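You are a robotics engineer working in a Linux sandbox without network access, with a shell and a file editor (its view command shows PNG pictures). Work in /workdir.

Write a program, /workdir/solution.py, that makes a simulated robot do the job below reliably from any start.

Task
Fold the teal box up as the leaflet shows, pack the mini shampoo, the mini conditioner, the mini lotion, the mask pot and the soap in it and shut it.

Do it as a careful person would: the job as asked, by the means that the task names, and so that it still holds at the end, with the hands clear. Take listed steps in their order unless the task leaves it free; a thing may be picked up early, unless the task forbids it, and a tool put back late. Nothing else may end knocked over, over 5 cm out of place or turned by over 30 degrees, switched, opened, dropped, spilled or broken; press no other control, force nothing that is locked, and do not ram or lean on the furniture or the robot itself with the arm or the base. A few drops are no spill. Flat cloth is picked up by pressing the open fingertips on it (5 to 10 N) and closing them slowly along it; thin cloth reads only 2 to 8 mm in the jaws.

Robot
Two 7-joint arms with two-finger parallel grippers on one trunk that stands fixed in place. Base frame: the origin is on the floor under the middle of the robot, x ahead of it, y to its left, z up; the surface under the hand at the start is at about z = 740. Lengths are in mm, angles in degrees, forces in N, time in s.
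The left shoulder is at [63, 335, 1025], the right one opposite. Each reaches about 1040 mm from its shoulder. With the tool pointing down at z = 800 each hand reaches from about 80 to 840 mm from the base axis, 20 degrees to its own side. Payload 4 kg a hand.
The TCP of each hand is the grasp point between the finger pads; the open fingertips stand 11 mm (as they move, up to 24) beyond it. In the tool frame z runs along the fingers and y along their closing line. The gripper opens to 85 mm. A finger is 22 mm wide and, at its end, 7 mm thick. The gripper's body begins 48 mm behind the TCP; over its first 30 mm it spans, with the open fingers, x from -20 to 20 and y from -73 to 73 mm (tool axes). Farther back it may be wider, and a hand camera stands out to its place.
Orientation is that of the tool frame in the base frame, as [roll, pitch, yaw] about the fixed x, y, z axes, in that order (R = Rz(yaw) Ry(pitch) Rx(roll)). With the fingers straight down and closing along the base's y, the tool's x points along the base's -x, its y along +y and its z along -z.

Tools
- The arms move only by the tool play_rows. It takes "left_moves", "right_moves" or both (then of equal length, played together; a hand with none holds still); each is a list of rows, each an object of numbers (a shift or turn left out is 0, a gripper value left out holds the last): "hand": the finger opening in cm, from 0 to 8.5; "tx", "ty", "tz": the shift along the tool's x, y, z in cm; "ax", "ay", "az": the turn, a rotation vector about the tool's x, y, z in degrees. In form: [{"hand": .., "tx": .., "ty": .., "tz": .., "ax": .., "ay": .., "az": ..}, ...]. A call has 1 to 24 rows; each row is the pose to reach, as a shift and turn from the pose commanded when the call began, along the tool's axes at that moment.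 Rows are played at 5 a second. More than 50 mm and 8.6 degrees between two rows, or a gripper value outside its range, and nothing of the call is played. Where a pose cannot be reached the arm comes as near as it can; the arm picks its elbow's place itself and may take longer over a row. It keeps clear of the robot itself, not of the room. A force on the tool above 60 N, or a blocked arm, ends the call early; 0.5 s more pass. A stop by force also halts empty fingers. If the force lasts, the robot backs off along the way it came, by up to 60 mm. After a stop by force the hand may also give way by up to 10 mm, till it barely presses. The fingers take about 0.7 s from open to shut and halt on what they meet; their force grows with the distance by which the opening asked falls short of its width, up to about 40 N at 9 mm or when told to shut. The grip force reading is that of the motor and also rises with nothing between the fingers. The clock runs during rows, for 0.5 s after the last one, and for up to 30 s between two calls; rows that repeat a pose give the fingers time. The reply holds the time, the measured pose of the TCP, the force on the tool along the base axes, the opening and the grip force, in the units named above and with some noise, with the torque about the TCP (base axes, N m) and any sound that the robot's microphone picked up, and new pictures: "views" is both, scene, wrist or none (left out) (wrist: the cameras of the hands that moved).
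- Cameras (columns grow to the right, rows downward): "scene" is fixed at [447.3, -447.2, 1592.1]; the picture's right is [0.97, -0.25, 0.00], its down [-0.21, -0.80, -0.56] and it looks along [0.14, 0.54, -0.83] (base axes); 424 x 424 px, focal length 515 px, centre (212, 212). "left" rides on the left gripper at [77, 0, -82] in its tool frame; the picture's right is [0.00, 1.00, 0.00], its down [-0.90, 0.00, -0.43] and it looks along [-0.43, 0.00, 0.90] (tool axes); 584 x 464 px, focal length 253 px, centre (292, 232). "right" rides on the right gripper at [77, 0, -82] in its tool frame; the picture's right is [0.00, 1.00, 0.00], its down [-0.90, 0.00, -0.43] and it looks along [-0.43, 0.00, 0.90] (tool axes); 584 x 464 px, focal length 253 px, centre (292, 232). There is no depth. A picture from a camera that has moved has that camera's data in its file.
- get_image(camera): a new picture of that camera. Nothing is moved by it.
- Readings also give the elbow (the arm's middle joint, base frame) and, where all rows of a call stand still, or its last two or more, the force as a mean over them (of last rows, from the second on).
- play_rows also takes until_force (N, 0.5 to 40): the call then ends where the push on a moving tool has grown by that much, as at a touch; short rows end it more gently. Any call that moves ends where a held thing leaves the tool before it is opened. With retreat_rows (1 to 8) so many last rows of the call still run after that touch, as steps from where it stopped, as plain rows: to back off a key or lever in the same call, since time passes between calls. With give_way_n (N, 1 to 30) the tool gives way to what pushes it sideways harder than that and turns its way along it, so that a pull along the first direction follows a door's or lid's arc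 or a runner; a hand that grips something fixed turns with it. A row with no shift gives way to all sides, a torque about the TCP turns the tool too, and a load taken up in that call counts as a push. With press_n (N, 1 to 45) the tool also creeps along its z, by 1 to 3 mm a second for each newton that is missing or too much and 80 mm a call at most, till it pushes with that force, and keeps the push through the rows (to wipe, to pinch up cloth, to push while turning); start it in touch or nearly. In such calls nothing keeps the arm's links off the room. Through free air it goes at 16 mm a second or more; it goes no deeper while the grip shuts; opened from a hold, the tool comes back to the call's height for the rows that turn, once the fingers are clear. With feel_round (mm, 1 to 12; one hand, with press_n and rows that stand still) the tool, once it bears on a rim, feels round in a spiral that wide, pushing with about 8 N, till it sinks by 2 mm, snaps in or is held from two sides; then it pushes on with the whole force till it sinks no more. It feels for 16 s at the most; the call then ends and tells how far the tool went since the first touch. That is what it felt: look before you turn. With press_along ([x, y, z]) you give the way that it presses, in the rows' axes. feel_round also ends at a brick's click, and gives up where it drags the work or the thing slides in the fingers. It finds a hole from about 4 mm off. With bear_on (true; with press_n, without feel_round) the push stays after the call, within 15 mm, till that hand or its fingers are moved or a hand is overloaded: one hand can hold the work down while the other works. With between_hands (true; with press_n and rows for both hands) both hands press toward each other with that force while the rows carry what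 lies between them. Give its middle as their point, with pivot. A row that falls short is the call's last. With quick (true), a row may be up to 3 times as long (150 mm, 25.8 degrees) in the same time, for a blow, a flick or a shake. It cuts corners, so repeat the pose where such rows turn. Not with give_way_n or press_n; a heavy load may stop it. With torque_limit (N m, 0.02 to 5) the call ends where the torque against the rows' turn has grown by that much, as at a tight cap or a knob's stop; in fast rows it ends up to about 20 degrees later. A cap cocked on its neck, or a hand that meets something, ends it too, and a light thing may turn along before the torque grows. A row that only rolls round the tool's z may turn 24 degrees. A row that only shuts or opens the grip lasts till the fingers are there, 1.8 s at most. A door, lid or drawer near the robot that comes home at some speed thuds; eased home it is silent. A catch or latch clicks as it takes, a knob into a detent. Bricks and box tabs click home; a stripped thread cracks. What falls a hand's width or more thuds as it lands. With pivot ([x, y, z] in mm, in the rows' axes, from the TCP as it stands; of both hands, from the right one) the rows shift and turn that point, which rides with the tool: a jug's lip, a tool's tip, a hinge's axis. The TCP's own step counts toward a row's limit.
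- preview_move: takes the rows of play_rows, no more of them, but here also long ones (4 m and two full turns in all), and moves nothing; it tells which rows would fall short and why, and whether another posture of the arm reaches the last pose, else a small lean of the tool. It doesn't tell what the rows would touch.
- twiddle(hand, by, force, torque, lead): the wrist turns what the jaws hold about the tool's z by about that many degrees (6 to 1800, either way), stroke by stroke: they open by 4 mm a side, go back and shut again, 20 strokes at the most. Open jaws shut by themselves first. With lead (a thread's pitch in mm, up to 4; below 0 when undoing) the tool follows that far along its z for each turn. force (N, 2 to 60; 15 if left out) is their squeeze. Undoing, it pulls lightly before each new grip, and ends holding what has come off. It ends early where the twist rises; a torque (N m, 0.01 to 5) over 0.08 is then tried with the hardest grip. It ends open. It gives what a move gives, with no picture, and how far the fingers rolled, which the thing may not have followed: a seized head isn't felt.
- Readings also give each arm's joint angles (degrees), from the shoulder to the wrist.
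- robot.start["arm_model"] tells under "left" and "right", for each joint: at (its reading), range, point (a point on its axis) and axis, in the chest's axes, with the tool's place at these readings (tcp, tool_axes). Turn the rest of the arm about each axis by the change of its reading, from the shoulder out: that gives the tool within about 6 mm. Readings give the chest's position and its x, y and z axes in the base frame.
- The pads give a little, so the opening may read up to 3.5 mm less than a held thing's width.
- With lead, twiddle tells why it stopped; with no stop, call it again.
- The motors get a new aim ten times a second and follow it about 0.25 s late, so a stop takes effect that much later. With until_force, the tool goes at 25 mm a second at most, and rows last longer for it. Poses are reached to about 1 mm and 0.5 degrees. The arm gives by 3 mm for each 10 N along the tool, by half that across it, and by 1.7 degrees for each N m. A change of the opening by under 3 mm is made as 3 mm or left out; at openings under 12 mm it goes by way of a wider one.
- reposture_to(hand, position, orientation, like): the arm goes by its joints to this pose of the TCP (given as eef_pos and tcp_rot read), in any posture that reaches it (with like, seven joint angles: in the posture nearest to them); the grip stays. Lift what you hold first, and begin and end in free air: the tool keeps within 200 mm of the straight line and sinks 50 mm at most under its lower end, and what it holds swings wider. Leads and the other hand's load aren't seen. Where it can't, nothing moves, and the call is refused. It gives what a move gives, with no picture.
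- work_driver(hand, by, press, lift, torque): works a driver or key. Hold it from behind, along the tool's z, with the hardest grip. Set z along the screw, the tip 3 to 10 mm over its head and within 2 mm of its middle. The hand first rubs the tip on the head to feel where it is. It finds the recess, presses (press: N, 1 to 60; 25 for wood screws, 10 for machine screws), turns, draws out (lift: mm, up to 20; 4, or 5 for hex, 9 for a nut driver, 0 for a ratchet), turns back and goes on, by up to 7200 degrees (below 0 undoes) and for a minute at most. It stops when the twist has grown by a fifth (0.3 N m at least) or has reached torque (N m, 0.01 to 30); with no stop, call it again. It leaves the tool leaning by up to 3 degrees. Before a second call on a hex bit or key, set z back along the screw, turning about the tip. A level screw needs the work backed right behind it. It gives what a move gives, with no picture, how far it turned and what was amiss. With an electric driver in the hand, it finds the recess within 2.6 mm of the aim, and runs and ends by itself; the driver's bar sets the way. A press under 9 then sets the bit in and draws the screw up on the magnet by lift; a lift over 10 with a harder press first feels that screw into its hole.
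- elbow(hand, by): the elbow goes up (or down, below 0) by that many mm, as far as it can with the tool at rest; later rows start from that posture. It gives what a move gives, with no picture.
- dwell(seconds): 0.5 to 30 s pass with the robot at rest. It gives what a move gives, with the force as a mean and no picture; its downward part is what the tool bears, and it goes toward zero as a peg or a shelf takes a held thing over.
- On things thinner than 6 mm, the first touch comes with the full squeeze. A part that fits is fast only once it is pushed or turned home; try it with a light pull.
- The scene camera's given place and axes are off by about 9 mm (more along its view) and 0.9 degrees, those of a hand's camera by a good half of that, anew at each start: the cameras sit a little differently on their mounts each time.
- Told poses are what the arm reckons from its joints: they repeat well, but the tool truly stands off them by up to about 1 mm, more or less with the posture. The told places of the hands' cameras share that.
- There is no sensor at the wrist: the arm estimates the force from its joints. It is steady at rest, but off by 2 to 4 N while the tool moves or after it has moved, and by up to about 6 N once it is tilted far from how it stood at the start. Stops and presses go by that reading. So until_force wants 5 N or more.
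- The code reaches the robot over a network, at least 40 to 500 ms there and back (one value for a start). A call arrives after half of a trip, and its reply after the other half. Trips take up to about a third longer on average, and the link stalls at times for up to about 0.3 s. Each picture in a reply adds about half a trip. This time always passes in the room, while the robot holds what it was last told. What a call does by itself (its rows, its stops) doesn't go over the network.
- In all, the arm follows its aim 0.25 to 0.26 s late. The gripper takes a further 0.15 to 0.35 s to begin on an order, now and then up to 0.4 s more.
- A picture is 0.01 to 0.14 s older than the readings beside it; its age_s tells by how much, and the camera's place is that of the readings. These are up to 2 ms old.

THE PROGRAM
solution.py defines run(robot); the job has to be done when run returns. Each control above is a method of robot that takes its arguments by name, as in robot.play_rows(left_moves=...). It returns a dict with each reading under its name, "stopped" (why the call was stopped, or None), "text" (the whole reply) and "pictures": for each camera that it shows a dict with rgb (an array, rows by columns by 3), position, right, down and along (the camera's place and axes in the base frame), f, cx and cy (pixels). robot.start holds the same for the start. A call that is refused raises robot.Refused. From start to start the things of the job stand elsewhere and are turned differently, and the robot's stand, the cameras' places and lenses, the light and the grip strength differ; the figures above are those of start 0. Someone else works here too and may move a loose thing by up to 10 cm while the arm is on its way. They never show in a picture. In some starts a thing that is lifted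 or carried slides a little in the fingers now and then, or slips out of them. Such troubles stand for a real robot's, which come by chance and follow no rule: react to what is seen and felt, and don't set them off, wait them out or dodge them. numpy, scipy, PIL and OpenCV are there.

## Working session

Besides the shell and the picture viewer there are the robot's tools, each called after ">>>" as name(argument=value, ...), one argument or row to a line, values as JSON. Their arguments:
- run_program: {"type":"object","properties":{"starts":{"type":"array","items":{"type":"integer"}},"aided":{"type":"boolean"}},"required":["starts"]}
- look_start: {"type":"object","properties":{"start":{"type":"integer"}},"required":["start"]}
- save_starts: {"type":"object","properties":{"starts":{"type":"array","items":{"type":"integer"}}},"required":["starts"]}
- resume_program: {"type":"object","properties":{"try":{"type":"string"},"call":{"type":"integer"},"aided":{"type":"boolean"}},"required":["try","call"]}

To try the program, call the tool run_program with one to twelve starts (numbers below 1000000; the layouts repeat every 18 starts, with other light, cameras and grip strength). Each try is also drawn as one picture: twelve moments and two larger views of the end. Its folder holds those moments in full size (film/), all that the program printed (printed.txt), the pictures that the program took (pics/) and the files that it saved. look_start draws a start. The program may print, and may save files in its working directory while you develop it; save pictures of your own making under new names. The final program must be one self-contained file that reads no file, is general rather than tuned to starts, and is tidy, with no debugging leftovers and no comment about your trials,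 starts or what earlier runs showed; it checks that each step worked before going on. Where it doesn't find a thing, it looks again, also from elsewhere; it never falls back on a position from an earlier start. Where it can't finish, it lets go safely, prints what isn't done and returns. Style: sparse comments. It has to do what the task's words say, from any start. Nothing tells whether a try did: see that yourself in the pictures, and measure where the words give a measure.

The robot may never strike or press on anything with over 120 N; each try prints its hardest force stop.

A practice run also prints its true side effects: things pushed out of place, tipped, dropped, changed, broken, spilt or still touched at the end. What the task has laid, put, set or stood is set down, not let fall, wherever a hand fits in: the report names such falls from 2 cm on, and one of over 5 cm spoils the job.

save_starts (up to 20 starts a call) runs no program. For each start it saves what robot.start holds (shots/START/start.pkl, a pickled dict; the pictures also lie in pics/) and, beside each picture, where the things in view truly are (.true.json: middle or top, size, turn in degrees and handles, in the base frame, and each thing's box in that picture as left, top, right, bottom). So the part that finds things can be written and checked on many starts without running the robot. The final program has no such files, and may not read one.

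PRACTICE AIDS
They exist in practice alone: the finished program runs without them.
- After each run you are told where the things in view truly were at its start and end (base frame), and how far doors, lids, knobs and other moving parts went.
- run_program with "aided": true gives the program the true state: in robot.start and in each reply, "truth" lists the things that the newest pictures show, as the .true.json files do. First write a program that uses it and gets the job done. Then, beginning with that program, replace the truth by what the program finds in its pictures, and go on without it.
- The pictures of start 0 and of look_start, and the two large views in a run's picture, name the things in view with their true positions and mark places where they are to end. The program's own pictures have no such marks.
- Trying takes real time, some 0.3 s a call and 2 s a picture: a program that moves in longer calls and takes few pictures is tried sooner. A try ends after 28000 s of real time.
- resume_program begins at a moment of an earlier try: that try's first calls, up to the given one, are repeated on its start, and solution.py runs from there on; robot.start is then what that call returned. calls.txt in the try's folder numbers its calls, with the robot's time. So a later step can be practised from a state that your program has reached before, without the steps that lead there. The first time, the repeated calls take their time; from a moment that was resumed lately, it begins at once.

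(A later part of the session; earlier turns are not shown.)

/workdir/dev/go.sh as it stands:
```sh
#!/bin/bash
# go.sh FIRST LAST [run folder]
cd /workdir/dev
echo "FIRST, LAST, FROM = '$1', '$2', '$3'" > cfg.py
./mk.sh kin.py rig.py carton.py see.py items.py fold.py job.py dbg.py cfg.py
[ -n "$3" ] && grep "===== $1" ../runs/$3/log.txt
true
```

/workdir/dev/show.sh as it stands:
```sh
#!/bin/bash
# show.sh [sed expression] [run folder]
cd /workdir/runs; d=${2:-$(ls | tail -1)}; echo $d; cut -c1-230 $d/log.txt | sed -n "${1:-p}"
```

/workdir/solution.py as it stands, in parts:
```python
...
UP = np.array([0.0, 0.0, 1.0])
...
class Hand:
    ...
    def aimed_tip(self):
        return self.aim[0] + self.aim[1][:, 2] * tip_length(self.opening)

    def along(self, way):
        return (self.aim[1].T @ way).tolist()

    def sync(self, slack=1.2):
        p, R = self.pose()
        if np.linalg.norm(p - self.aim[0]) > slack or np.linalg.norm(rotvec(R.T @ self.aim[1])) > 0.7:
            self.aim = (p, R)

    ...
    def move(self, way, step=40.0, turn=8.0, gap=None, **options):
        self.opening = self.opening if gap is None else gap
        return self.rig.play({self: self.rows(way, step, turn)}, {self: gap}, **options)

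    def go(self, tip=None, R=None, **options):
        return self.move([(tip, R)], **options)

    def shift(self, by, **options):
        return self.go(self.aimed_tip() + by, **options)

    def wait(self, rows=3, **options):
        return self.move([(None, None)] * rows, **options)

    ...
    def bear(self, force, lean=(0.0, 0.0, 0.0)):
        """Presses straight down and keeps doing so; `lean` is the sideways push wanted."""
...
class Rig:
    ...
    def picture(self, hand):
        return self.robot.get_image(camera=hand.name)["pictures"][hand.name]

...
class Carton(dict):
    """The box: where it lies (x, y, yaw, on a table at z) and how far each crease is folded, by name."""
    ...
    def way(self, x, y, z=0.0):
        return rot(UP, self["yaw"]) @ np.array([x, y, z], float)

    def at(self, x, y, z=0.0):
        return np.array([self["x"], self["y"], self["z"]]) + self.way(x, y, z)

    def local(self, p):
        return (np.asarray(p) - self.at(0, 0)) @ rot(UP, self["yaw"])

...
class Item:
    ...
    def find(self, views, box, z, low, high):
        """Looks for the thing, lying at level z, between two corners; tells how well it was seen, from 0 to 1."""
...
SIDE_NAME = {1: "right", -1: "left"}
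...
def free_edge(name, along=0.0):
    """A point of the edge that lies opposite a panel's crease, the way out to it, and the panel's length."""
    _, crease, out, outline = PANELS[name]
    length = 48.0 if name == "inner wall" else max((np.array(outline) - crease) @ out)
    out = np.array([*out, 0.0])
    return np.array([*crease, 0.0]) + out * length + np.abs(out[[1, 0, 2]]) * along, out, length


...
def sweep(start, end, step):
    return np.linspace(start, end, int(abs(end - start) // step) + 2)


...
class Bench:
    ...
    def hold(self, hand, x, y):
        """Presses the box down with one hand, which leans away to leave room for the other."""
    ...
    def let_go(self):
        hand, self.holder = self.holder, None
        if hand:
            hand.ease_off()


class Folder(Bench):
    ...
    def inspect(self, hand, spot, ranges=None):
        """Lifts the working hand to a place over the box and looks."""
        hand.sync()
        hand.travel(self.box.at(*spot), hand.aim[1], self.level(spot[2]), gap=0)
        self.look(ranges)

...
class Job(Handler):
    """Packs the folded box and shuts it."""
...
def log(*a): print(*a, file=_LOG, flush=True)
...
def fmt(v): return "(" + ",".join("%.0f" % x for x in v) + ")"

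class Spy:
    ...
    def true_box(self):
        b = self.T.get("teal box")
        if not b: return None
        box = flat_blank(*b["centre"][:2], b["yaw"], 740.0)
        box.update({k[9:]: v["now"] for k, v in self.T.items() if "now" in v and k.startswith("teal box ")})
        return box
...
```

```bash
cd /workdir/runs; for d in 058_start0 058_start1 058_start5 058_start14 058_start10; do echo "## $d"; grep -E "prise>" $d/log.txt | cut -c1-150 | awk 'NR%5!=1' | head -24; done; grep -n "^91" 058_start2/calls.txt | cut -c1-400
```

```text
## 058_start0
88 t153 prise>send:261 L(173,1,2)F(4,-0,4) r(0,1,9)F(-4,0,44) 
89 t154 prise>send:261 L(154,1,3)F(5,0,12) r(0,1,9)F(-4,0,44) 
90 t158 prise>send:261 L(53,0,39) r(0,1,9)F(-4,1,44) 
91 t160 prise>send:261 L(95,0,39) r(0,1,9)F(-4,1,44) 
99 t171 prise>send:261 L(174,0,-1) r(-0,1,9)F(-4,0,42) 
100 t172 prise>send:261 L(171,-0,-1)F(22,3,3) r(-1,1,9)F(-5,1,44) 
101 t176 prise>send:261 L(140,-2,44)F(14,-4,20) r(-3,0,8)F(-8,-2,42) rs=64 x=463
102 t178 prise>send:261 L(176,-1,38) r(-3,0,8)F(-8,-2,42) rs=29
124 t213 prise>send:261 L(-174,-0,0)F(-1,1,6) r(-0,0,8)F(6,-0,44) 
125 t215 prise>send:261 L(-171,-1,4)F(-20,3,2) r(-0,0,8)F(6,-0,44) ls=4
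126 t218 prise>send:261 L(-127,-1,50)F(-6,-5,18) r(0,0,8)F(6,-0,44) ls=82
127 t221 prise>send:261 L(-162,0,37) r(0,0,8)F(6,-0,44) ls=39
293 t509 prise>send:261 l(0,176,8)F(-3,-3,44) R(161,202,0) 
294 t510 prise>send:261 l(-1,176,9)F(-3,-2,42) R(158,203,0)F(19,-3,3) 
295 t514 prise>send:261 l(-5,176,9)F(-7,-2,42) R(127,205,39)F(13,7,19) rlw=69 x=463 yaw=-180
296 t516 prise>send:261 l(-5,176,9)F(-6,-3,43) R(163,201,32) rlw=32
317 t551 prise>send:261 l(0,176,9)F(7,-4,44) R(-163,199,0)F(-3,1,4) 
318 t552 prise>send:261 l(0,176,8)F(7,-4,45) R(-158,200,3)F(-21,-1,-0) llw=4
319 t556 prise>send:261 l(2,176,8)F(7,-4,45) R(-117,200,43)F(-5,2,15) llw=88 y=61 yaw=180
320 t558 prise>send:261 l(2,176,8)F(7,-4,45) R(-152,200,29) llw=42
342 t596 prise>send:261 l(1,176,8)F(3,-10,43) R(-1,323,0)F(0,7,9) 
343 t597 prise>send:261 l(1,176,8)F(3,-10,43) R(-1,319,0)F(1,23,8) 
344 t601 prise>send:261 l(1,176,8)F(2,-10,43) R(-1,295,38)F(4,14,15) lf=63
345 t602 prise>send:261 l(1,176,8)F(3,-11,44) R(-0,329,30) lf=29
## 058_start1
94 t155 prise>send:261 L(177,0,1)F(7,0,10) r(1,-0,8)F(-6,-1,43) 
95 t156 prise>send:261 L(172,0,1)F(22,3,13) r(1,-0,8)F(-6,-1,43) 
96 t160 prise>send:261 L(148,-1,42)F(17,-1,17) r(-1,-1,8)F(-8,-2,42) rs=55
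97 t162 prise>send:261 L(180,0,36) r(-0,-1,8)F(-7,-2,42) rs=24
118 t199 prise>send:261 L(-176,-2,2) r(2,0,8)F(6,-2,43) 
119 t201 prise>send:261 L(-171,-2,3)F(-22,4,-1) r(2,0,8)F(6,-2,43) ls=2
120 t202 prise>send:261 L(-167,-3,14) STOP:stopped in row 5 (right hand): the force on the tool passed its limit  ls=0 x=456 stops so far: 1, the hard
121 t205 prise>send:261 L(-210,-1,16)  stops so far: 1, the hardest at 60 N
131 t219 prise>send:261 L(-175,-1,2) r(-0,1,8)F(6,1,45)  stops so far: 1, the hardest at 60 N
132 t221 prise>send:261 L(-172,-1,5)F(-22,2,-1) r(0,1,8)F(6,1,45) ls=3 stops so far: 1, the hardest at 60 N
133 t224 prise>send:261 L(-126,-1,52)F(-6,-3,16) r(1,1,8)F(6,0,44) ls=84 stops so far: 1, the hardest at 60 N
134 t227 prise>send:261 L(-161,-1,36) r(1,1,8)F(6,1,45) ls=40 stops so far: 1, the hardest at 60 N
301 t527 prise>send:261 l(-0,176,9)F(-5,2,43) R(162,201,0)F(4,1,9)  stops so far: 1, the hardest at 60 N
302 t528 prise>send:261 l(-0,176,9)F(-5,3,42) R(159,201,0)F(23,-3,13)  stops so far: 1, the hardest at 60 N
303 t532 prise>send:261 l(-3,176,10)F(-7,2,43) R(137,203,34)F(17,3,17) rlw=55 stops so far: 1, the hardest at 60 N
304 t534 prise>send:261 l(-3,176,10)F(-7,2,44) R(169,201,28) rlw=24 stops so far: 1, the hardest at 60 N
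325 t571 prise>send:261 l(-0,176,10)F(6,-0,46) R(-162,199,-0)  stops so far: 1, the hardest at 60 N
326 t573 prise>send:261 l(-0,176,10)F(7,-0,46) R(-158,199,3)F(-22,-2,1) llw=4 stops so far: 1, the hardest at 60 N
327 t576 prise>send:261 l(-0,176,10)F(6,0,45) R(-118,200,42)F(-4,1,18) llw=88 stops so far: 1, the hardest at 60 N
328 t578 prise>send:261 l(-0,176,10)F(6,-0,46) R(-154,199,29) llw=42 stops so far: 1, the hardest at 60 N
348 t614 prise>send:261 l(0,176,10)F(1,-5,44) R(-1,322,-0)F(-0,3,7)  stops so far: 1, the hardest at 60 N
349 t616 prise>send:261 l(0,176,10)F(1,-5,44) R(-1,318,0)F(1,22,9)  stops so far: 1, the hardest at 60 N
350 t619 prise>send:261 l(-0,176,9)F(1,-5,44) R(-1,293,38)F(3,14,18) lf=66 stops so far: 1, the hardest at 60 N
351 t621 prise>send:261 l(-0,176,10)F(2,-5,45) R(-0,327,31) lf=31 stops so far: 1, the hardest at 60 N
## 058_start5
94 t141 prise>send:261 L(176,-0,0)F(8,0,9) r(-1,1,9)F(-4,2,44) 
95 t143 prise>send:261 L(172,-0,0)F(22,0,12) r(-1,1,9)F(-4,2,43) 
96 t146 prise>send:261 L(151,-1,40)F(19,-0,15) r(-2,1,9)F(-5,2,43) rs=53
97 t148 prise>send:261 L(184,-1,35) r(-2,1,9)F(-4,2,43) rs=23
118 t182 prise>send:261 L(-176,1,0)F(-2,-1,5) r(-2,0,9)F(7,4,45) 
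119 t183 prise>send:261 L(-171,0,5)F(-19,-0,-2) r(-1,0,9)F(7,4,45) ls=4
120 t187 prise>send:261 L(-123,-0,51)F(-5,-3,19) r(-1,-0,9)F(6,4,45) ls=88
121 t188 prise>send:261 L(-158,0,37) r(-1,-0,9)F(7,4,45) ls=44
290 t465 prise>send:261 l(2,177,8)F(-4,0,43) R(163,200,0)F(7,-2,8) 
291 t466 prise>send:261 l(2,177,8)F(-4,1,42) R(161,200,1)F(23,-4,12) 
292 t470 prise>send:261 l(-0,177,9)F(-6,1,42) R(139,202,34)F(20,2,15) rlw=54
293 t472 prise>send:261 l(-0,177,9)F(-6,1,43) R(170,200,29) rlw=24
315 t507 prise>send:261 l(2,176,8)F(8,-1,46) R(-163,200,1)F(-3,-0,4) 
316 t508 prise>send:261 l(3,176,8)F(8,-1,46) R(-157,201,3)F(-20,-2,-1) llw=3
317 t512 prise>send:261 l(3,176,8)F(8,-1,45) R(-114,201,43)F(-3,2,17) llw=91
318 t513 prise>send:261 l(3,176,8)F(9,-1,46) R(-149,200,29) llw=42
338 t546 prise>send:261 l(2,177,8)F(3,-6,44) R(-2,323,0)F(2,6,6) 
339 t547 prise>send:261 l(2,177,8)F(3,-7,44) R(-2,318,1)F(1,22,10) 
340 t551 prise>send:261 l(2,177,8)F(3,-7,44) R(-2,293,39)F(3,14,19) lf=65
341 t552 prise>send:261 l(2,177,8)F(3,-7,45) R(-1,327,31) lf=30
## 058_start14
89 t155 prise>send:261 L(174,1,-0) r(2,1,8)F(-5,1,43) 
90 t157 prise>send:261 L(172,1,-1)F(23,2,7) r(2,1,8)F(-6,0,42) 
91 t160 prise>send:261 L(138,-0,47)F(13,-4,20) r(0,1,8)F(-7,-0,42) rs=70 x=511
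92 t163 prise>send:261 L(177,1,39) r(0,1,8)F(-7,0,43) rs=33
112 t200 prise>send:261 L(-174,-0,0) r(1,1,8)F(7,3,45) 
113 t202 prise>send:261 L(-170,-0,4)F(-21,4,2) r(1,1,8)F(8,3,45) ls=4
114 t206 prise>send:261 L(-123,-0,51)F(-4,-1,20) r(1,1,8)F(7,3,44) ls=87
115 t207 prise>send:261 L(-158,-0,36) r(1,1,8)F(7,3,45) ls=43
281 t524 prise>send:261 l(1,176,8)F(-2,0,45) R(161,201,-0) 
282 t526 prise>send:261 l(1,176,8)F(-3,0,44) R(159,201,-0)F(22,1,4) 
283 t530 prise>send:261 l(-3,175,8)F(-5,2,42) R(123,202,41)F(9,8,19) rlw=77 x=517 yaw=-180
284 t532 prise>send:261 l(-3,175,8)F(-5,2,42) R(162,200,32) rlw=37
304 t568 prise>send:261 l(-0,175,8)F(8,0,44) R(-162,201,0)F(-4,3,3) 
305 t570 prise>send:261 l(0,175,8)F(8,-0,45) R(-159,201,3)F(-21,1,-1) llw=3
306 t574 prise>send:261 l(0,176,8)F(8,-0,44) R(-120,202,43)F(-6,5,14) llw=86
307 t575 prise>send:261 l(0,176,8)F(8,-0,45) R(-155,201,30)F(-3,4,-1) llw=41
328 t617 prise>send:261 l(1,176,8)F(4,-5,44) R(-1,321,0)F(-2,5,2) 
329 t619 prise>send:261 l(1,176,8)F(3,-5,44) R(-0,319,0)F(-1,23,4) 
330 t623 prise>send:261 l(1,176,8)F(3,-5,43) R(-0,291,40)F(1,13,17) lf=70
331 t625 prise>send:261 l(1,176,8)F(3,-5,43) R(1,326,32) lf=33
## 058_start10
80 t154 prise>send:261 L(174,1,0)F(5,1,8) r(-1,1,9)F(-6,-1,42) 
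81 t156 prise>send:261 L(172,1,0)F(24,2,11) r(-1,1,9)F(-6,-1,41) 
82 t157 prise>send:261 L(170,0,0) STOP:stopped in row 3 (right hand): the force on the tool passed its limit  x=416 stops so far: 1, the hardest at 60
83 t160 prise>send:261 L(213,0,1)  stops so far: 1, the hardest at 60 N
94 t176 prise>send:261 L(176,0,0)F(4,-0,6) r(3,1,9)F(-6,-0,44)  stops so far: 1, the hardest at 60 N
95 t178 prise>send:261 L(172,0,0)F(24,5,9) r(3,1,9)F(-6,-0,43)  stops so far: 1, the hardest at 60 N
96 t179 prise>send:261 L(171,-1,1) STOP:stopped in row 3 (right hand): the force on the tool passed its limit  x=420 yaw=178 stops so far: 2, the hard
97 t181 prise>send:261 L(213,-1,1)  stops so far: 2, the hardest at 60 N
108 t198 prise>send:261 L(177,1,1)F(6,0,8) r(7,2,9)F(-5,0,43)  stops so far: 2, the hardest at 60 N
109 t199 prise>send:261 L(172,0,1)F(24,3,12) r(7,2,9)F(-6,0,42)  stops so far: 2, the hardest at 60 N
110 t201 prise>send:261 L(169,-1,1) STOP:stopped in row 3 (right hand): the force on the tool passed its limit  x=426 stops so far: 3, the hardest at 
111 t202 prise>send:261 L(212,-1,1)  stops so far: 3, the hardest at 60 N
122 t219 prise>send:261 L(176,0,1)F(5,-1,8) r(11,3,9)F(-5,1,44)  stops so far: 3, the hardest at 60 N
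123 t221 prise>send:261 L(172,0,1)F(25,6,11) r(11,3,9)F(-5,0,44)  stops so far: 3, the hardest at 60 N
124 t224 prise>send:261 L(143,-1,44)F(19,-2,22) r(9,3,9)F(-8,-2,42) rs=60 x=429 stops so far: 3, the hardest at 60 N
125 t226 prise>send:261 L(175,0,35) r(9,3,9)F(-8,-2,43) rs=28 stops so far: 3, the hardest at 60 N
144 t262 prise>send:261 L(-175,1,1)F(-2,-1,4) r(12,3,9)F(5,-0,46) leaflet(738,81,873,0) stops so far: 3, the hardest at 60 N
145 t263 prise>send:261 L(-157,1,3)F(-5,2,8) r(12,3,9)F(5,-0,46)  stops so far: 3, the hardest at 60 N
146 t267 prise>send:261 L(-55,1,37) r(12,3,9)F(4,-0,46)  stops so far: 3, the hardest at 60 N
147 t269 prise>send:261 L(-98,1,37) r(12,3,9)F(5,0,46)  stops so far: 3, the hardest at 60 N
157 t285 prise>send:261 L(-174,0,0)F(-3,0,3) r(11,3,9)F(5,0,44)  stops so far: 3, the hardest at 60 N
158 t287 prise>send:261 L(-155,0,3)F(-5,0,7) r(11,3,9)F(5,0,44)  stops so far: 3, the hardest at 60 N
159 t290 prise>send:261 L(-52,0,37) r(11,3,9)F(5,0,44)  stops so far: 3, the hardest at 60 N
160 t292 prise>send:261 L(-94,-1,36) r(11,3,9)F(5,0,44)  stops so far: 3, the hardest at 60 N
91:91 147.1 s play_rows
```

```bash
cd /workdir/dev; grep -n -A12 "^91 \|^90 " ../runs/058_start2/printed.txt | head -5; cat x10.py | head -30; cat > x11.py <<'EOF'

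def prise(self, hand, name, along, attempt):
    edge, out, length = free_edge(name, along)
    edge, out = self.box.at(*edge), self.box.way(*out)
    low = UP * (-2.5 if (edge + out * 12)[0] > self.table.edge + 6 else (0.0, -1.0, 1.0)[attempt % 3])
    hand.move([(edge + out * 16 + 60 * UP, None), (edge + out * 16 + 12 * UP, None)])
    hand.move([(edge + out * 14 + low, None), (edge + out * 6 + low, None)], step=6)
    push = dict(press_n=min(25 + attempt, 30), press_along=hand.along(-out))
    hand.wait(4, **push)
    for k in range(8):
        hand.move([(hand.aimed_tip() + UP * 2.5, None)], **push)
        log("     ", self.rig.last["text"].replace("\n", " | ")[:900])
        self.rig.picture(hand)
    raise ValueError("end")
Job.prise = prise
EOF
./go.sh sides sides 058_start2; cat x11.py >> ../solution.py
```

```text
def experiment(self):
    spy = self.rig.robot
    sign = 1
    for gap, z, step, tilt in ((0, 2, 12, 0), (0, 0, 3, 0), (0, 0, 30, 0), (0, -5, 12, 0), (0, -5, 3, 0), (0, -9, 12, 0), (60, 0, 12, 0), (60, -5, 12, 0), (0, -2, 12, 25), (0, -2, 12, -25)):
        self.box.update(spy.true_box()); box = Carton(self.box)
        spots = {self.fore: (0, -10), self.aft: (0, 215)}
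        way = box.way(sign, 0); sign = -sign
        R = leaning(way, tilt, self.far)
        if gap != self.fore.opening or len(spy.shown) < 30:
            for hand in spots:
                hand.sync()
                hand.travel(box.at(*spots[hand], 30), R, self.level(30), gap=gap)
        lift = 11 * abs(np.sin(np.radians(tilt)))
        self.rig.play({h: h.rows([(box.at(*spots[h], 12 + lift), R), (None, None)], 20) for h in spots})
        f0 = {h: h.read("force") for h in spots}
        self.rig.play({h: h.rows([(box.at(*spots[h], z + lift), R), (None, None), (None, None)], 6) for h in spots})
        f1 = {h: h.read("force") for h in spots}
        self.rig.play({h: h.rows([(h.aimed_tip() + way * 60, R), (None, None)], step) for h in spots})
        f2 = {h: h.read("force") for h in spots}
        self.rig.play({h: h.rows([(h.aimed_tip() + UP * 30, R)], 10) for h in spots})
        after = spy.true_box()
        log("RESULT", gap, z, step, tilt, "moved", fmt(box.local(after.at(0, 100)) - [0, 100, 0]), "%.1f" % (after["yaw"] - box["yaw"]), *[fmt(rot(UP, box["yaw"]).T @ (f[h] - f0[h])) for f in (f1, f2) for h in spots])
Job.make_room = experiment
===== sides after call 71
```

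>>> resume_program(
  try="058_start2",
  call=71,
  aided=true,
)

```text
start 2: the program ran to its end; ended at 153 s after 38 calls; force stops 1, the hardest at 60 N; side effects: gift pack is still touched; picture: runs/059_start2/film.png
truly, at the start (base frame, mm): teal box middle [426.0, 100.0, 741.0], turned -177.0 degrees; mini shampoo middle [452.0, 327.0, 750.0], turned 76.0 degrees; teal box inside top [426.0, 99.0, 743.0], turned -177.0 degrees; mini conditioner middle [404.0, 433.0, 750.0], turned 88.0 degrees; mini lotion middle [520.0, -354.0, 750.0], turned -120.0 degrees; mask pot middle [585.0, 470.0, 751.0], turned 94.0 degrees; soap middle [369.0, -317.0, 750.0], turned -12.0 degrees; teal box inner wall middle [417.0, 260.0, 741.0], turned to -0.0 degrees (shut 90.0, open 0.0); teal box left lid wing middle [569.0, -94.0, 741.0], turned to 0.0 degrees (shut 90.0, open 0.0); teal box wall top middle [418.0, 231.0, 741.0], turned to -0.0 degrees (shut 90.0, open 0.0); teal box lid middle [437.0, -98.0, 741.0], turned to 0.0 degrees (shut 90.0, open 0.0); teal box left back ear middle [574.0, 7.0, 741.0], turned to 0.0 degrees (shut 90.0, open 0.0); teal box left front ear middle [562.0, 211.0, 741.0], turned to -0.0 degrees (shut 90.0, open 0.0); teal box lid flap middle [443.0, -191.0, 741.0], turned to 0.0 degrees (shut 90.0, open 0.0); teal box front wall middle [420.0, 203.0, 741.0], turned to -0.0 degrees (shut 90.0, open 0.0); teal box back wall middle [432.0, -2.0, 741.0], turned to -0.0 degrees (shut 90.0, open 0.0)
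truly, at the end (base frame, mm): teal box middle [443.0, 63.0, 741.0], turned 179.0 degrees; teal box inside top [443.0, 61.0, 743.0], turned 179.0 degrees; mini conditioner middle [404.0, 433.0, 750.0], turned 88.0 degrees; mini lotion middle [555.0, -354.0, 750.0], turned -123.0 degrees; soap middle [353.0, -428.0, 750.0], turned -13.0 degrees; teal box right side middle [300.0, 64.0, 741.0], turned to 0.0 degrees (shut 90.0, open 0.0); teal box back wall middle [442.0, -39.0, 741.0], turned to 0.0 degrees (shut 90.0, open 0.0); teal box right back ear middle [300.0, -37.0, 742.0], turned to 0.6 degrees (shut 90.0, open 0.0); teal box right front ear middle [302.0, 167.0, 742.0], turned to 0.3 degrees (shut 90.0, open 0.0); teal box front wall middle [444.0, 165.0, 742.0], turned to 0.6 degrees (shut 90.0, open 0.0); teal box wall top middle [444.0, 194.0, 742.0], turned to -0.1 degrees (shut 90.0, open 0.0); teal box left side middle [585.0, 61.0, 742.0], turned to 0.3 degrees (shut 90.0, open 0.0); teal box inner wall middle [444.0, 222.0, 742.0], turned to 0.1 degrees (shut 90.0, open 0.0); teal box left back ear middle [584.0, -40.0, 742.0], turned to 0.5 degrees (shut 90.0, open 0.0); teal box left front ear middle [586.0, 164.0, 742.0], turned to 0.3 degrees (shut 90.0, open 0.0); teal box lid middle [441.0, -136.0, 741.0], turned to -0.0 degrees (shut 90.0, open 0.0)
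truly, parts that move: teal box inner wall turns from 90 (shut) to 0 (open) degrees: -0 at the start, -0 to 0.1 on the way, 0.1 at the end; teal box left lid wing turns from 90 (shut) to 0 (open) degrees: 0 at the start, 0 to 0 on the way, 0 at the end; teal box wall top turns from 90 (shut) to 0 (open) degrees: -0 at the start, -0.1 to -0 on the way, -0.1 at the end; teal box lid turns from 90 (shut) to 0 (open) degrees: 0 at the start, 0 to 0 on the way, -0 at the end; teal box left back ear turns from 90 (shut) to 0 (open) degrees: 0 at the start, 0 to 0.5 on the way, 0.5 at the end; teal box left front ear turns from 90 (shut) to 0 (open) degrees: -0 at the start, -0 to 0.3 on the way, 0.3 at the end; teal box lid flap turns from 90 (shut) to 0 (open) degrees: 0 at the start, 0 to 0 on the way, 0 at the end; teal box front wall turns from 90 (shut) to 0 (open) degrees: -0 at the start, -0 to 0.6 on the way, 0.6 at the end
```

```bash
cd /workdir/dev; ./show.sh '/^88 /,$p' 059_start2 | grep -v "^      " | cut -c1-200 | head -30; grep "^      " ../runs/059_start2/log.txt | sed -n '3,5p' | cut -c1-900
```

```text
059_start2
88 t141 fold_flap>prise:1730 L(184,0,12) r(1,-0,9)F(-7,-1,44) 
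89 t143 fold_flap>prise:1731 L(176,0,0)F(6,0,9) r(1,-0,9)F(-7,-1,44) 
90 t144 fold_flap>prise:1733 L(172,-0,0)F(23,2,11) r(1,-0,9)F(-7,-1,43) 
91 t145 fold_flap>prise:1735 L(172,-0,0)F(24,3,4) r(1,-0,9)F(-7,-1,43) 
93 t146 fold_flap>prise:1735 L(170,-1,0) STOP:stopped in row 1 (right hand): the force on the tool passed its limit  x=442 yaw=180 stops so far: 1, the hardest at 60 N
95 t147 fold_flap>prise:1735 L(164,-1,3)  stops so far: 1, the hardest at 60 N
97 t148 fold_flap>prise:1735 L(158,-1,5)  stops so far: 1, the hardest at 60 N
99 t149 fold_flap>prise:1735 L(152,-2,8)  stops so far: 1, the hardest at 60 N
101 t150 fold_flap>prise:1735 L(146,-1,10)  stops so far: 1, the hardest at 60 N
103 t151 fold_flap>prise:1735 L(140,-2,12)  stops so far: 1, the hardest at 60 N
105 t152 fold_flap>prise:1735 L(133,-1,14)  stops so far: 1, the hardest at 60 N
===== FAILED 106   File "solution.py", line 970, in sides
    self.fold_flap(self.fore, f"{side} side", (s * 70, -50, 130), upto, 86, (0, -20), (f"{side} front ear", f"{side} back ear"))
    ~~~~~~~~~~~~~~^^^^^^^^^^^^^^^^^^^^^^^^^^^^^^^^^^^^^^^^^^^^^^^^^^^^^^^^^^^^^^^^^^^^^^^^^^^^^^^^^^^^^^^^^^^^^^^^^^^^^^^^^^^^^^
  File "solution.py", line 942, in fold_flap
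    self.prise(hand, name, along[0], attempt)
    ~~~~~~~~~~^^^^^^^^^^^^^^^^^^^^^^^^^^^^^^^
  File "solution.py", line 1738, in prise
    raise ValueError("end")
ValueError: end

END x=443 y=63 yaw=179 z=740
      time: 147.4 | left_eef_pos: [273.6, 64.0, 766.7] | left_tcp_rot: [-178.9, -0.3, 89.4] | left_force: [0.1, -0.3, 1.8] | left_ft_torque: [0.12, 0.1, -0.09] | left_finger_gap: 0.0 | left_grip_force: 19.3 | left_joint angles: [49.5, 34.5, -1.2, 125.5, 0.1, 20.9, -140.1] | left_elbow: [219.0, 151.8, 1371.1] | right_eef_pos: [439.0, 51.5, 769.0] | right_tcp_rot: [-177.4, 32.9, -88.7] | right_force: [0.9, -0.2, 3.9] | right_ft_torque: [0.01, -0.07, -0.09] | right_finger_gap: 0.0 | right_grip_force: 13.5 | right_joint angles: [8.1, 51.8, -32.7, 110.2, -30.7, 6.3, -85.3] | right_elbow: [386.0, -290.0, 1288.0] | left joints allow a turn about the tool's z of: [360.0, -100.0] | chest position: [0.0, 0.0, 1024.9] | chest axes: [[1.0, 0.0, 0.0], [0.0, 1.0, 0.0], [0.0, 0.0, 1.0]] | stops so far: 1, the hardest at 60 N
      time: 148.4 | left_eef_pos: [280.0, 63.6, 768.9] | left_tcp_rot: [-179.0, -0.2, 89.4] | left_force: [-0.3, -0.1, 1.2] | left_ft_torque: [0.13, 0.1, -0.13] | left_finger_gap: 0.0 | left_grip_force: 18.5 | left_joint angles: [48.7, 34.5, -1.2, 124.6, 0.2, 21.8, -139.4] | left_elbow: [221.1, 155.0, 1372.1] | right_eef_pos: [439.0, 51.5, 769.0] | right_tcp_rot: [-177.4, 33.0, -88.7] | right_force: [0.9, -0.2, 4.3] | right_ft_torque: [0.02, -0.11, -0.1] | right_finger_gap: 0.0 | right_grip_force: 14.5 | right_joint angles: [8.1, 51.8, -32.8, 110.2, -30.7, 6.3, -85.3] | right_elbow: [386.0, -290.0, 1288.0] | left joints allow a turn about the tool's z of: [360.0, -100.0] | chest position: [0.0, 0.0, 1024.9] | chest axes: [[1.0, 0.0, 0.0], [0.0, 1.0, 0.0], [0.0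, 0.0, 1.0]] | stops so far: 1, the hardest at 60 N
      time: 149.4 | left_eef_pos: [285.5, 64.3, 771.0] | left_tcp_rot: [-178.9, -0.3, 89.4] | left_force: [0.8, -0.4, 0.7] | left_ft_torque: [0.11, 0.15, -0.1] | left_finger_gap: 0.0 | left_grip_force: 18.8 | left_joint angles: [48.0, 34.3, -1.3, 123.9, 0.3, 22.7, -138.7] | left_elbow: [223.0, 156.9, 1372.0] | right_eef_pos: [439.0, 51.5, 769.0] | right_tcp_rot: [-177.4, 33.0, -88.7] | right_force: [1.0, -0.2, 4.7] | right_ft_torque: [0.03, -0.11, -0.1] | right_finger_gap: 0.0 | right_grip_force: 14.6 | right_joint angles: [8.1, 51.8, -32.8, 110.2, -30.7, 6.3, -85.3] | right_elbow: [386.0, -290.0, 1288.0] | left joints allow a turn about the tool's z of: [360.0, -100.0] | chest position: [0.0, 0.0, 1024.9] | chest axes: [[1.0, 0.0, 0.0], [0.0, 1.0, 0.0], [0.0, 0.0, 1.0]] | stops so far: 1, the hardest at 60 N
```

```bash
cd /workdir/dev; grep "^      " ../runs/059_start2/log.txt | sed -n '1,2p' | cut -c1-1000; ls ../runs/059_start2/pics | head
```

```text
      time: 145.2 | left_eef_pos: [265.6, 62.8, 763.6] | left_tcp_rot: [-178.8, -0.2, 89.2] | left_force: [-23.7, -3.3, 3.8] | left_ft_torque: [-0.38, 0.47, 0.03] | left_finger_gap: 0.0 | left_grip_force: 18.7 | left_joint angles: [50.2, 34.9, -1.6, 126.2, 0.2, 19.9, -140.9] | left_elbow: [218.1, 149.0, 1370.1] | right_eef_pos: [435.5, 51.1, 768.4] | right_tcp_rot: [-177.2, 33.3, -88.5] | right_force: [7.3, 1.3, 43.2] | right_still pressing with: 44 | right_ft_torque: [0.28, -0.18, 0.01] | right_finger_gap: 0.0 | right_grip_force: 14.1 | right_joint angles: [7.3, 52.3, -33.8, 110.8, -30.3, 5.4, -85.0] | right_elbow: [388.8, -294.1, 1284.9] | left joints allow a turn about the tool's z of: [360.0, -100.0] | chest position: [-0.9, 0.1, 1024.7] | chest axes: [[1.0, 0.0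, 0.001], [0.0, 1.0, 0.0002], [-0.001, -0.0002, 1.0]]
      time: 146.5 | left_eef_pos: [267.5, 63.7, 763.9] | left_tcp_rot: [-178.8, -0.3, 89.5] | left_force: [-0.7, 0.7, 0.4] | left_ft_torque: [0.04, -0.03, 0.02] | left_finger_gap: 0.0 | left_grip_force: 18.6 | left_joint angles: [50.2, 34.8, -1.3, 126.1, 0.0, 20.0, -140.7] | left_elbow: [218.1, 149.0, 1370.1] | right_eef_pos: [438.6, 51.2, 769.0] | right_tcp_rot: [-177.5, 32.9, -88.7] | right_force: [-0.7, -1.7, 6.4] | right_ft_torque: [-0.07, -0.09, -0.08] | right_finger_gap: 0.0 | right_grip_force: 15.3 | right_joint angles: [8.2, 51.7, -32.6, 110.2, -30.7, 6.5, -85.4] | right_elbow: [386.0, -290.0, 1288.0] | left joints allow a turn about the tool's z of: [360.0, -100.0] | chest position: [-0.1, 0.0, 1024.9] | chest axes: [[1.0, 0.0, 0.0001], [0.0, 1.0, 0.0], [-0.0001, 0.0, 1.0]] | stops so far: 1, the hardest at 60 N | stopped in row 1 (right hand): the force on the tool passed its limit a
088_right.json
088_right.png
092_left.json
092_left.png
093_right.json
093_right.png
103_left.json
103_left.png
112_left.json
112_left.png
```

```bash
cd /workdir/dev; grep -o "stopped in row 1.*" ../runs/059_start2/log.txt | cut -c1-400 | head -3; grep -h -o "STOP:.*" ../runs/05*/log.txt | sed 's/row [0-9]*/row N/' | cut -c1-90 | sort | uniq -c | sort -rn | head
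```

```text
stopped in row 1 (right hand): the force on the tool passed its limit  x=442 yaw=180 stops so far: 1, the hardest at 60 N
stopped in row 1 (right hand): the force on the tool passed its limit a
      9 STOP:stopped in row N (right hand): the force on the tool changed by as muc lotion(485,-31
      3 STOP:stopped in row N (right hand): the force on the tool changed by as muc lotion(484,-31
      2 STOP:stopped in row N (right hand): the force on the tool changed by as muc soap(354,-411,
      2 STOP:stopped in row N (left hand): the held thing left the tool; the comman iw=109
      2 STOP:stopped in row N (left hand): the force on the tool changed by as much shampoo(461,38
      2 STOP:stopped in row N (left hand): the force on the tool changed by as much conditioner(44
      1 STOP:stopped in row N (right hand): the held thing left the tool; the comma x=542 y=60
      1 STOP:stopped in row N (right hand): the held thing left the tool; the comma lf=91 y=-87 co
      1 STOP:stopped in row N (right hand): the held thing left the tool; the comma fw=88 wt=6 iw=
      1 STOP:stopped in row N (right hand): the force on the tool passed its limit  x=456 stops so
```

```bash
cd /workdir/dev; cat > x11.py <<'EOF'

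def experiment(self):
    spy = self.rig.robot; hand = self.fore
    name = SIDE_NAME[self.near] + " side"
    for force, lean, fixed, pushn, depth in ((44, 7, 0, 25, -2.5), (34, 7, 0, 25, -2.5), (44, 0, 0, 25, -2.5), (44, 7, 1, 25, -2.5), (44, 7, 0, 18, -2.5), (44, 7, 0, 25, 1), (44, 14, 0, 25, -2.5)):
        self.let_go()
        self.rig.picture(hand); self.box.update(spy.true_box())
        self.hold(self.aft, 0, 0)
        self.inspect(hand, (self.near * 70, -50, 130))
        self.box.update(spy.true_box()); before = Carton(self.box)
        edge, out, length = free_edge(name, 0)
        edge, out = self.box.at(*edge), self.box.way(*out)
        self.holder.bear(force, out * lean)
        if fixed:
            self.holder.aim = (self.holder.aim[0] + self.holder.strain, self.holder.aim[1])
            self.holder.wait(3)
        low = UP * depth
        hand.move([(edge + out * 16 + 60 * UP, None), (edge + out * 16 + 12 * UP, None)])
        hand.move([(edge + out * 14 + low, None), (edge + out * 6 + low, None)], step=6)
        push = dict(press_n=pushn, press_along=hand.along(-out))
        hand.wait(4, **push)
        start = hand.aimed_tip()
        stopped = hand.move([(start + length * (out * (np.cos(t) - 1) + UP * np.sin(t)), None) for t in np.radians(sweep(3, 20, 3.5))], **push)
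        text = self.rig.last["text"]
        self.rig.picture(hand); tb = spy.true_box()
        log("RESULT", force, lean, fixed, pushn, depth, stopped, "moved", fmt(before.local(tb.at(0, 0))), "rs %.0f" % tb[name], text[text.find("stopped"):][:300] if stopped else "")
        hand.shift(out * 30, step=10); hand.sync()
        hand.go(self.box.at(self.near * 70, -110, 130))
Job.sides = experiment
EOF
./go.sh sides sides 058_start2; cat x11.py >> ../solution.py
```

```text
===== sides after call 71
```

>>> resume_program(
  try="058_start2",
  call=71,
  aided=true,
)

```text
start 2: the program ran to its end; ended at 329 s after 173 calls; force stops 1, the hardest at 60 N; side effects: gift pack is still touched; picture: runs/060_start2/film.png
truly, at the start (base frame, mm): teal box middle [426.0, 100.0, 741.0], turned -177.0 degrees; mini shampoo middle [452.0, 327.0, 750.0], turned 76.0 degrees; teal box inside top [426.0, 99.0, 743.0], turned -177.0 degrees; mini conditioner middle [404.0, 433.0, 750.0], turned 88.0 degrees; mini lotion middle [520.0, -354.0, 750.0], turned -120.0 degrees; mask pot middle [585.0, 470.0, 751.0], turned 94.0 degrees; soap middle [369.0, -317.0, 750.0], turned -12.0 degrees; teal box inner wall middle [417.0, 260.0, 741.0], turned to -0.0 degrees (shut 90.0, open 0.0); teal box left lid wing middle [569.0, -94.0, 741.0], turned to 0.0 degrees (shut 90.0, open 0.0); teal box wall top middle [418.0, 231.0, 741.0], turned to -0.0 degrees (shut 90.0, open 0.0); teal box lid middle [437.0, -98.0, 741.0], turned to 0.0 degrees (shut 90.0, open 0.0); teal box left back ear middle [574.0, 7.0, 741.0], turned to 0.0 degrees (shut 90.0, open 0.0); teal box left front ear middle [562.0, 211.0, 741.0], turned to -0.0 degrees (shut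 90.0, open 0.0); teal box lid flap middle [443.0, -191.0, 741.0], turned to 0.0 degrees (shut 90.0, open 0.0); teal box front wall middle [420.0, 203.0, 741.0], turned to -0.0 degrees (shut 90.0, open 0.0); teal box back wall middle [432.0, -2.0, 741.0], turned to -0.0 degrees (shut 90.0, open 0.0)
truly, at the end (base frame, mm): teal box middle [452.0, 62.0, 741.0], turned 177.0 degrees; mini shampoo middle [513.0, 380.0, 750.0], turned 76.0 degrees; teal box inside top [452.0, 61.0, 743.0], turned 177.0 degrees; mini lotion middle [555.0, -354.0, 750.0], turned -123.0 degrees; soap middle [353.0, -428.0, 750.0], turned -13.0 degrees; teal box back wall middle [447.0, -40.0, 741.0], turned to 0.1 degrees (shut 90.0, open 0.0); teal box front wall middle [456.0, 165.0, 742.0], turned to 0.4 degrees (shut 90.0, open 0.0); teal box right side middle [310.0, 69.0, 744.0], turned to 6.6 degrees (shut 90.0, open 0.0); teal box left side middle [594.0, 56.0, 742.0], turned to 0.4 degrees (shut 90.0, open 0.0); teal box wall top middle [457.0, 193.0, 742.0], turned to -0.1 degrees (shut 90.0, open 0.0); teal box right front ear middle [314.0, 171.0, 745.0], turned to 0.2 degrees (shut 90.0, open 0.0); teal box right back ear middle [306.0, -33.0, 745.0], turned to 0.5 degrees (shut 90.0, open 0.0); teal box left back ear middle [589.0, -46.0, 742.0], turned to 0.4 degrees (shut 90.0, open 0.0); teal box inner wall middle [459.0, 222.0, 742.0], turned to 0.1 degrees (shut 90.0, open 0.0); teal box left front ear middle [598.0, 159.0, 742.0], turned to 0.3 degrees (shut 90.0, open 0.0); teal box lid middle [443.0, -137.0, 742.0], turned to -0.1 degrees (shut 90.0, open 0.0)
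truly, parts that move: teal box inner wall turns from 90 (shut) to 0 (open) degrees: -0 at the start, -0 to 0.1 on the way, 0.1 at the end; teal box left lid wing turns from 90 (shut) to 0 (open) degrees: 0 at the start, 0 to 0 on the way, 0 at the end; teal box wall top turns from 90 (shut) to 0 (open) degrees: -0 at the start, -0.1 to -0 on the way, -0.1 at the end; teal box lid turns from 90 (shut) to 0 (open) degrees: 0 at the start, -0.1 to 0 on the way, -0.1 at the end; teal box left back ear turns from 90 (shut) to 0 (open) degrees: 0 at the start, 0 to 0.4 on the way, 0.4 at the end; teal box left front ear turns from 90 (shut) to 0 (open) degrees: -0 at the start, -0 to 0.3 on the way, 0.3 at the end; teal box lid flap turns from 90 (shut) to 0 (open) degrees: 0 at the start, 0 to 0 on the way, 0 at the end; teal box front wall turns from 90 (shut) to 0 (open) degrees: -0 at the start, -0 to 0.6 on the way, 0.4 at the end
```

```bash
cd /workdir/dev; grep -A1 "RESULT" ../runs/060_start2/log.txt | grep -v "^--" | cut -c1-420; grep -B3 RESULT ../runs/060_start2/log.txt | grep -v RESULT | cut -c1-150
```

```text
RESULT 44 7 0 25 -2.5 False moved (-4,0,0) rs 16 
93 t147 attempt>experiment:1751 L(180,0,14) r(-2,-1,9)F(-8,-1,44) rs=1
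RESULT 34 7 0 25 -2.5 True moved (-6,1,0) rs 2 stopped in row 3 (right hand): the force on the tool passed its limit at 60 N (the readings are from after the stop); the commanded pose is now the measured one
118 t177 attempt>experiment:1751 L(198,-1,1)  stops so far: 1, the hardest at 60 N
RESULT 44 0 0 25 -2.5 False moved (-7,-0,0) rs 17 
140 t204 attempt>experiment:1751 L(178,-1,15) r(-6,-2,9)F(-7,-1,43) rs=2 stops so far: 1, the hardest at 60 N
RESULT 44 7 1 25 -2.5 False moved (-1,-0,0) rs 17 
167 t237 attempt>experiment:1751 L(182,1,14) r(-2,-1,9)F(-8,-1,43) rs=2 x=451 stops so far: 1, the hardest at 60 N
RESULT 44 7 0 18 -2.5 False moved (0,0,0) rs 18 
191 t267 attempt>experiment:1751 L(189,0,14) r(-1,-0,9)F(-6,0,44) rs=3 stops so far: 1, the hardest at 60 N
RESULT 44 7 0 25 1 False moved (-2,-0,0) rs 22 
215 t297 attempt>experiment:1751 L(180,-0,19) r(-2,-1,9)F(-8,-1,44) rs=6 stops so far: 1, the hardest at 60 N
RESULT 44 14 0 25 -2.5 False moved (0,0,0) rs 24 
240 t326 attempt>experiment:1751 L(189,2,15) r(-0,-1,9)F(-11,0,43) rs=7 stops so far: 1, the hardest at 60 N
89 t142 attempt>experiment:1743 L(175,0,0)F(5,-1,8) r(0,-1,9)F(-6,-1,43) 
90 t143 attempt>experiment:1745 L(171,0,0)F(23,2,11) r(0,-1,9)F(-7,-1,42) 
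91 t145 attempt>experiment:1747 L(165,-2,14)F(22,2,1) r(-2,-1,9)F(-8,-1,43) rs=16 x=440 yaw=180
--
114 t173 attempt>experiment:1743 L(175,1,0)F(5,1,7) r(0,-0,9)F(-6,-1,32) 
115 t174 attempt>experiment:1745 L(172,1,0)F(22,5,10) r(0,-0,9)F(-6,-1,33) 
116 t175 attempt>experiment:1747 L(168,-1,0) STOP:stopped in row 3 (right hand): the force on the tool passed its limit  x=445 stops so far: 1, the ha
--
136 t199 attempt>experiment:1743 L(175,-1,0)F(4,1,7) r(-1,-1,9)F(-0,-1,44)  stops so far: 1, the hardest at 60 N
137 t201 attempt>experiment:1745 L(171,-1,0)F(21,4,10) r(-2,-1,9)F(-2,-1,43)  stops so far: 1, the hardest at 60 N
138 t202 attempt>experiment:1747 L(162,-3,14)F(20,1,1) r(-6,-2,9)F(-7,-1,42) rs=17 x=452 yaw=178 stops so far: 1, the hardest at 60 N
--
163 t232 attempt>experiment:1743 L(174,2,0)F(3,1,6) r(-0,-1,9)F(-6,-1,44)  stops so far: 1, the hardest at 60 N
164 t233 attempt>experiment:1745 L(172,2,0)F(23,3,12) r(-0,-1,9)F(-6,-1,44)  stops so far: 1, the hardest at 60 N
165 t235 attempt>experiment:1747 L(167,0,13)F(23,4,4) r(-2,-1,9)F(-8,-2,43) rs=17 stops so far: 1, the hardest at 60 N
--
187 t262 attempt>experiment:1743 L(175,1,0)F(5,-0,8) r(-1,-0,9)F(-6,0,44)  stops so far: 1, the hardest at 60 N
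188 t263 attempt>experiment:1745 L(172,1,0)F(18,2,10) r(-1,-0,9)F(-6,-0,44)  stops so far: 1, the hardest at 60 N
189 t265 attempt>experiment:1747 L(169,1,13)F(15,3,0) r(-1,-0,9)F(-6,-0,44) rs=18 stops so far: 1, the hardest at 60 N
--
211 t292 attempt>experiment:1743 L(173,-0,2) r(-0,-1,9)F(-6,-0,45)  stops so far: 1, the hardest at 60 N
212 t293 attempt>experiment:1745 L(170,-1,1)F(21,4,2) r(-1,-1,9)F(-6,-0,45) rs=1 stops so far: 1, the hardest at 60 N
213 t295 attempt>experiment:1747 L(165,-1,19)F(25,4,5) r(-2,-1,9)F(-8,-1,44) rs=22 stops so far: 1, the hardest at 60 N
--
236 t322 attempt>experiment:1743 L(178,2,0)F(10,0,8) r(0,-1,9)F(-11,1,42)  stops so far: 1, the hardest at 60 N
237 t323 attempt>experiment:1745 L(178,2,0)F(25,5,10) r(-0,-1,9)F(-11,1,43)  stops so far: 1, the hardest at 60 N
238 t325 attempt>experiment:1747 L(174,2,16)F(23,2,5) r(-0,-1,9)F(-12,0,43) rs=24 stops so far: 1, the hardest at 60 N
```

```bash
cd /workdir/dev; ./show.sh '/^136 /,/^226 /p' 058_start10 | sed 's/stops so far.*//' | grep -v "bear>" | cut -c1-170 | head -70; grep "goal" ../runs/058_start10/log.txt
```

```text
058_start10
   box (371,102,171) edge 179.0 goal (409,65,180)
```

```bash
cd /workdir/dev; ./show.sh 'p' 058_start10 | sed 's/stops so far.*//' | grep -v "bear>" | cut -c1-170 | sed -n '/^13[0-9] /,$p' | head -70
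```

```text
131 t236 bend>send:261 L(187,-20,3) r(12,3,9)F(-2,1,40)  
132 t241 bend>send:261 L(94,-21,20)F(19,-2,23) r(12,3,9)F(-3,1,40) rs=148 rbe=-29 rfe=-29 
133 t244 fold_flap>bend:925 l(90,-21,15)F(12,-1,10) r(12,3,9)F(-3,1,40) rs=159 rbe=-71 rfe=-71 
134 t248 bend>send:261 L(153,-20,33) r(12,3,9)F(-2,1,40) rs=90 rbe=-37 rfe=-37 
135 t250 travel>send:261 L(70,-50,130) r(12,3,9)F(-2,1,40)  
   136 SEE ok 158/171 0.3s err(1,1,0) rs=89/90 rbe=-30/-37 rfe=-39/-37 
137 t252 sides>send:261 L(-71,-109,130) r(12,3,9)F(-2,1,40)  
138 t253 travel>send:261 L(-69,-49,130) r(12,3,9)F(-2,0,40)  
   139 SEE ok 154/184 0.0s err(1,1,-0) rbe=-30/-37 
143 t260 prise>send:261 L(-183,1,12) r(12,3,9)F(5,-0,46)  
144 t262 prise>send:261 L(-175,1,1)F(-2,-1,4) r(12,3,9)F(5,-0,46) leaflet(738,81,873,0) 
145 t263 prise>send:261 L(-157,1,3)F(-5,2,8) r(12,3,9)F(5,-0,46)  
146 t267 prise>send:261 L(-55,1,37) r(12,3,9)F(4,-0,46)  
147 t269 prise>send:261 L(-98,1,37) r(12,3,9)F(5,0,46)  
148 t272 travel>send:261 L(-71,-50,130) r(12,3,9)F(5,0,46)  
149 t273 settle>send:261 L(-70,-50,129) r(11,3,9)F(5,-0,46)  
   150 SEE ok 161/181 0.2s err(1,1,-0) rbe=-31/-37 ls=2/0 
156 t283 prise>send:261 L(-182,0,12) r(11,3,9)F(5,0,44)  
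157 t285 prise>send:261 L(-174,0,0)F(-3,0,3) r(11,3,9)F(5,0,44)  
158 t287 prise>send:261 L(-155,0,3)F(-5,0,7) r(11,3,9)F(5,0,44)  
159 t290 prise>send:261 L(-52,0,37) r(11,3,9)F(5,0,44)  
160 t292 prise>send:261 L(-94,-1,36) r(11,3,9)F(5,0,44)  
161 t295 travel>send:261 L(-70,-49,129) r(11,3,9)F(5,0,44)  
   162 SEE ok 164/185 0.1s err(1,0,-0) rbe=-31/-37 ls=1/0 
168 t305 prise>send:261 L(-184,2,12) r(11,3,9)F(7,-1,44)  
169 t306 prise>send:261 L(-176,0,1)F(-3,0,5) r(11,3,9)F(7,-1,44)  
170 t308 prise>send:261 L(-155,2,3)F(-6,2,8) r(11,3,9)F(6,-1,44)  
171 t312 prise>send:261 L(-52,1,36) r(11,3,9)F(6,-1,44)  
172 t314 prise>send:261 L(-94,1,35) r(11,3,9)F(6,-1,44)  
173 t316 travel>send:261 L(-70,-50,130) r(11,3,9)F(6,-0,44)  
   174 SEE ok 161/176 0.1s err(-0,1,-0) rbe=-31/-37 ls=3/0 
181 t327 prise>send:261 L(-183,0,12) r(11,3,9)F(6,1,44)  
182 t328 prise>send:261 L(-175,0,1)F(-4,-2,4) r(11,3,9)F(6,1,44)  
183 t330 prise>send:261 L(-155,1,3)F(-7,0,7) r(11,3,9)F(6,1,44)  
184 t334 prise>send:261 L(-52,-0,37) r(11,3,9)F(6,1,44)  
185 t336 prise>send:261 L(-94,-0,36) r(11,3,9)F(6,1,44)  
186 t338 travel>send:261 L(-70,-50,130) r(11,3,9)F(6,1,45)  
   187 SEE ok 164/176 0.1s err(-0,1,-0) rbe=-32/-37 ls=3/0 
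194 t348 prise>send:261 L(-184,1,12) r(10,3,9)F(7,1,46)  
195 t350 prise>send:261 L(-175,0,1) r(10,3,9)F(7,1,46)  
196 t352 prise>send:261 L(-155,1,3)F(-6,-0,7) r(10,3,9)F(6,1,46)  
197 t356 prise>send:261 L(-52,-0,36) r(10,3,9)F(6,1,46)  
198 t358 prise>send:261 L(-93,-0,36) r(10,3,9)F(6,1,46)  
199 t359 travel>send:261 L(-69,-50,130) r(10,3,9)F(6,2,46)  
   200 SEE ok 165/179 0.1s err(0,1,-0) rbe=-32/-37 ls=2/0 
207 t371 prise>send:261 L(-183,1,13) r(11,3,9)F(5,-0,44)  
208 t373 prise>send:261 L(-175,1,1) r(11,3,9)F(5,-0,43)  
209 t375 prise>send:261 L(-153,1,3)F(-4,-1,7) r(11,3,9)F(5,-0,44)  
210 t378 prise>send:261 L(-51,1,37) r(11,3,9)F(5,-0,44)  
211 t380 prise>send:261 L(-93,1,37) r(11,3,9)F(5,-0,44)  
212 t382 travel>send:261 L(-70,-50,130) r(11,3,9)F(5,-0,44)  
   213 SEE ok 164/177 0.2s err(0,1,-0) rbe=-32/-37 ls=2/0 
218 t391 prise>send:261 L(-183,1,12) r(11,3,9)F(6,0,46)  
219 t392 prise>send:261 L(-175,0,0)F(-4,2,4) r(11,3,9)F(6,0,46)  
220 t394 prise>send:261 L(-153,0,3)F(-5,-0,8) r(11,3,9)F(6,0,45)  
221 t398 prise>send:261 L(-52,0,37) r(11,3,9)F(6,0,46)  
222 t400 prise>send:261 L(-93,-1,36) r(11,3,9)F(6,0,46)  
223 t402 travel>send:261 L(-70,-50,129) r(11,3,9)F(6,0,46)  
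   224 SEE ok 168/178 0.1s err(1,1,-0) rbe=-33/-37 ls=3/0 
   !! Trouble the left side does not stay up
===== FAILED 226   File "solution.py", line 970, in sides
    self.fold_flap(self.fore, f"{side} side", (s * 70, -50, 130), upto, 86, (0, -20), (f"{side} front ear", f"{side} back ear"))
    ~~~~~~~~~~~~~~^^^^^^^^^^^^^^^^^^^^^^^^^^^^^^^^^^^^^^^^^^^^^^^^^^^^^^^^^^^^^^^^^^^^^^^^^^^^^^^^^^^^^^^^^^^^^^^^^^^^^^^^^^^^^^
  File "solution.py", line 939, in fold_flap
    for attempt in tries(7, lambda: box[name] >= least, f"the {name} does not stay up"):
                   ~~~~~^^^^^^^^^^^^^^^^^^^^^^^^^^^^^^^^^^^^^^^^^^^^^^^^^^^^^^^^^^^^^^^
  File "solution.py", line 792, in tries
    raise Trouble(complaint)
<run_path>.Trouble: the left side does not stay up
```

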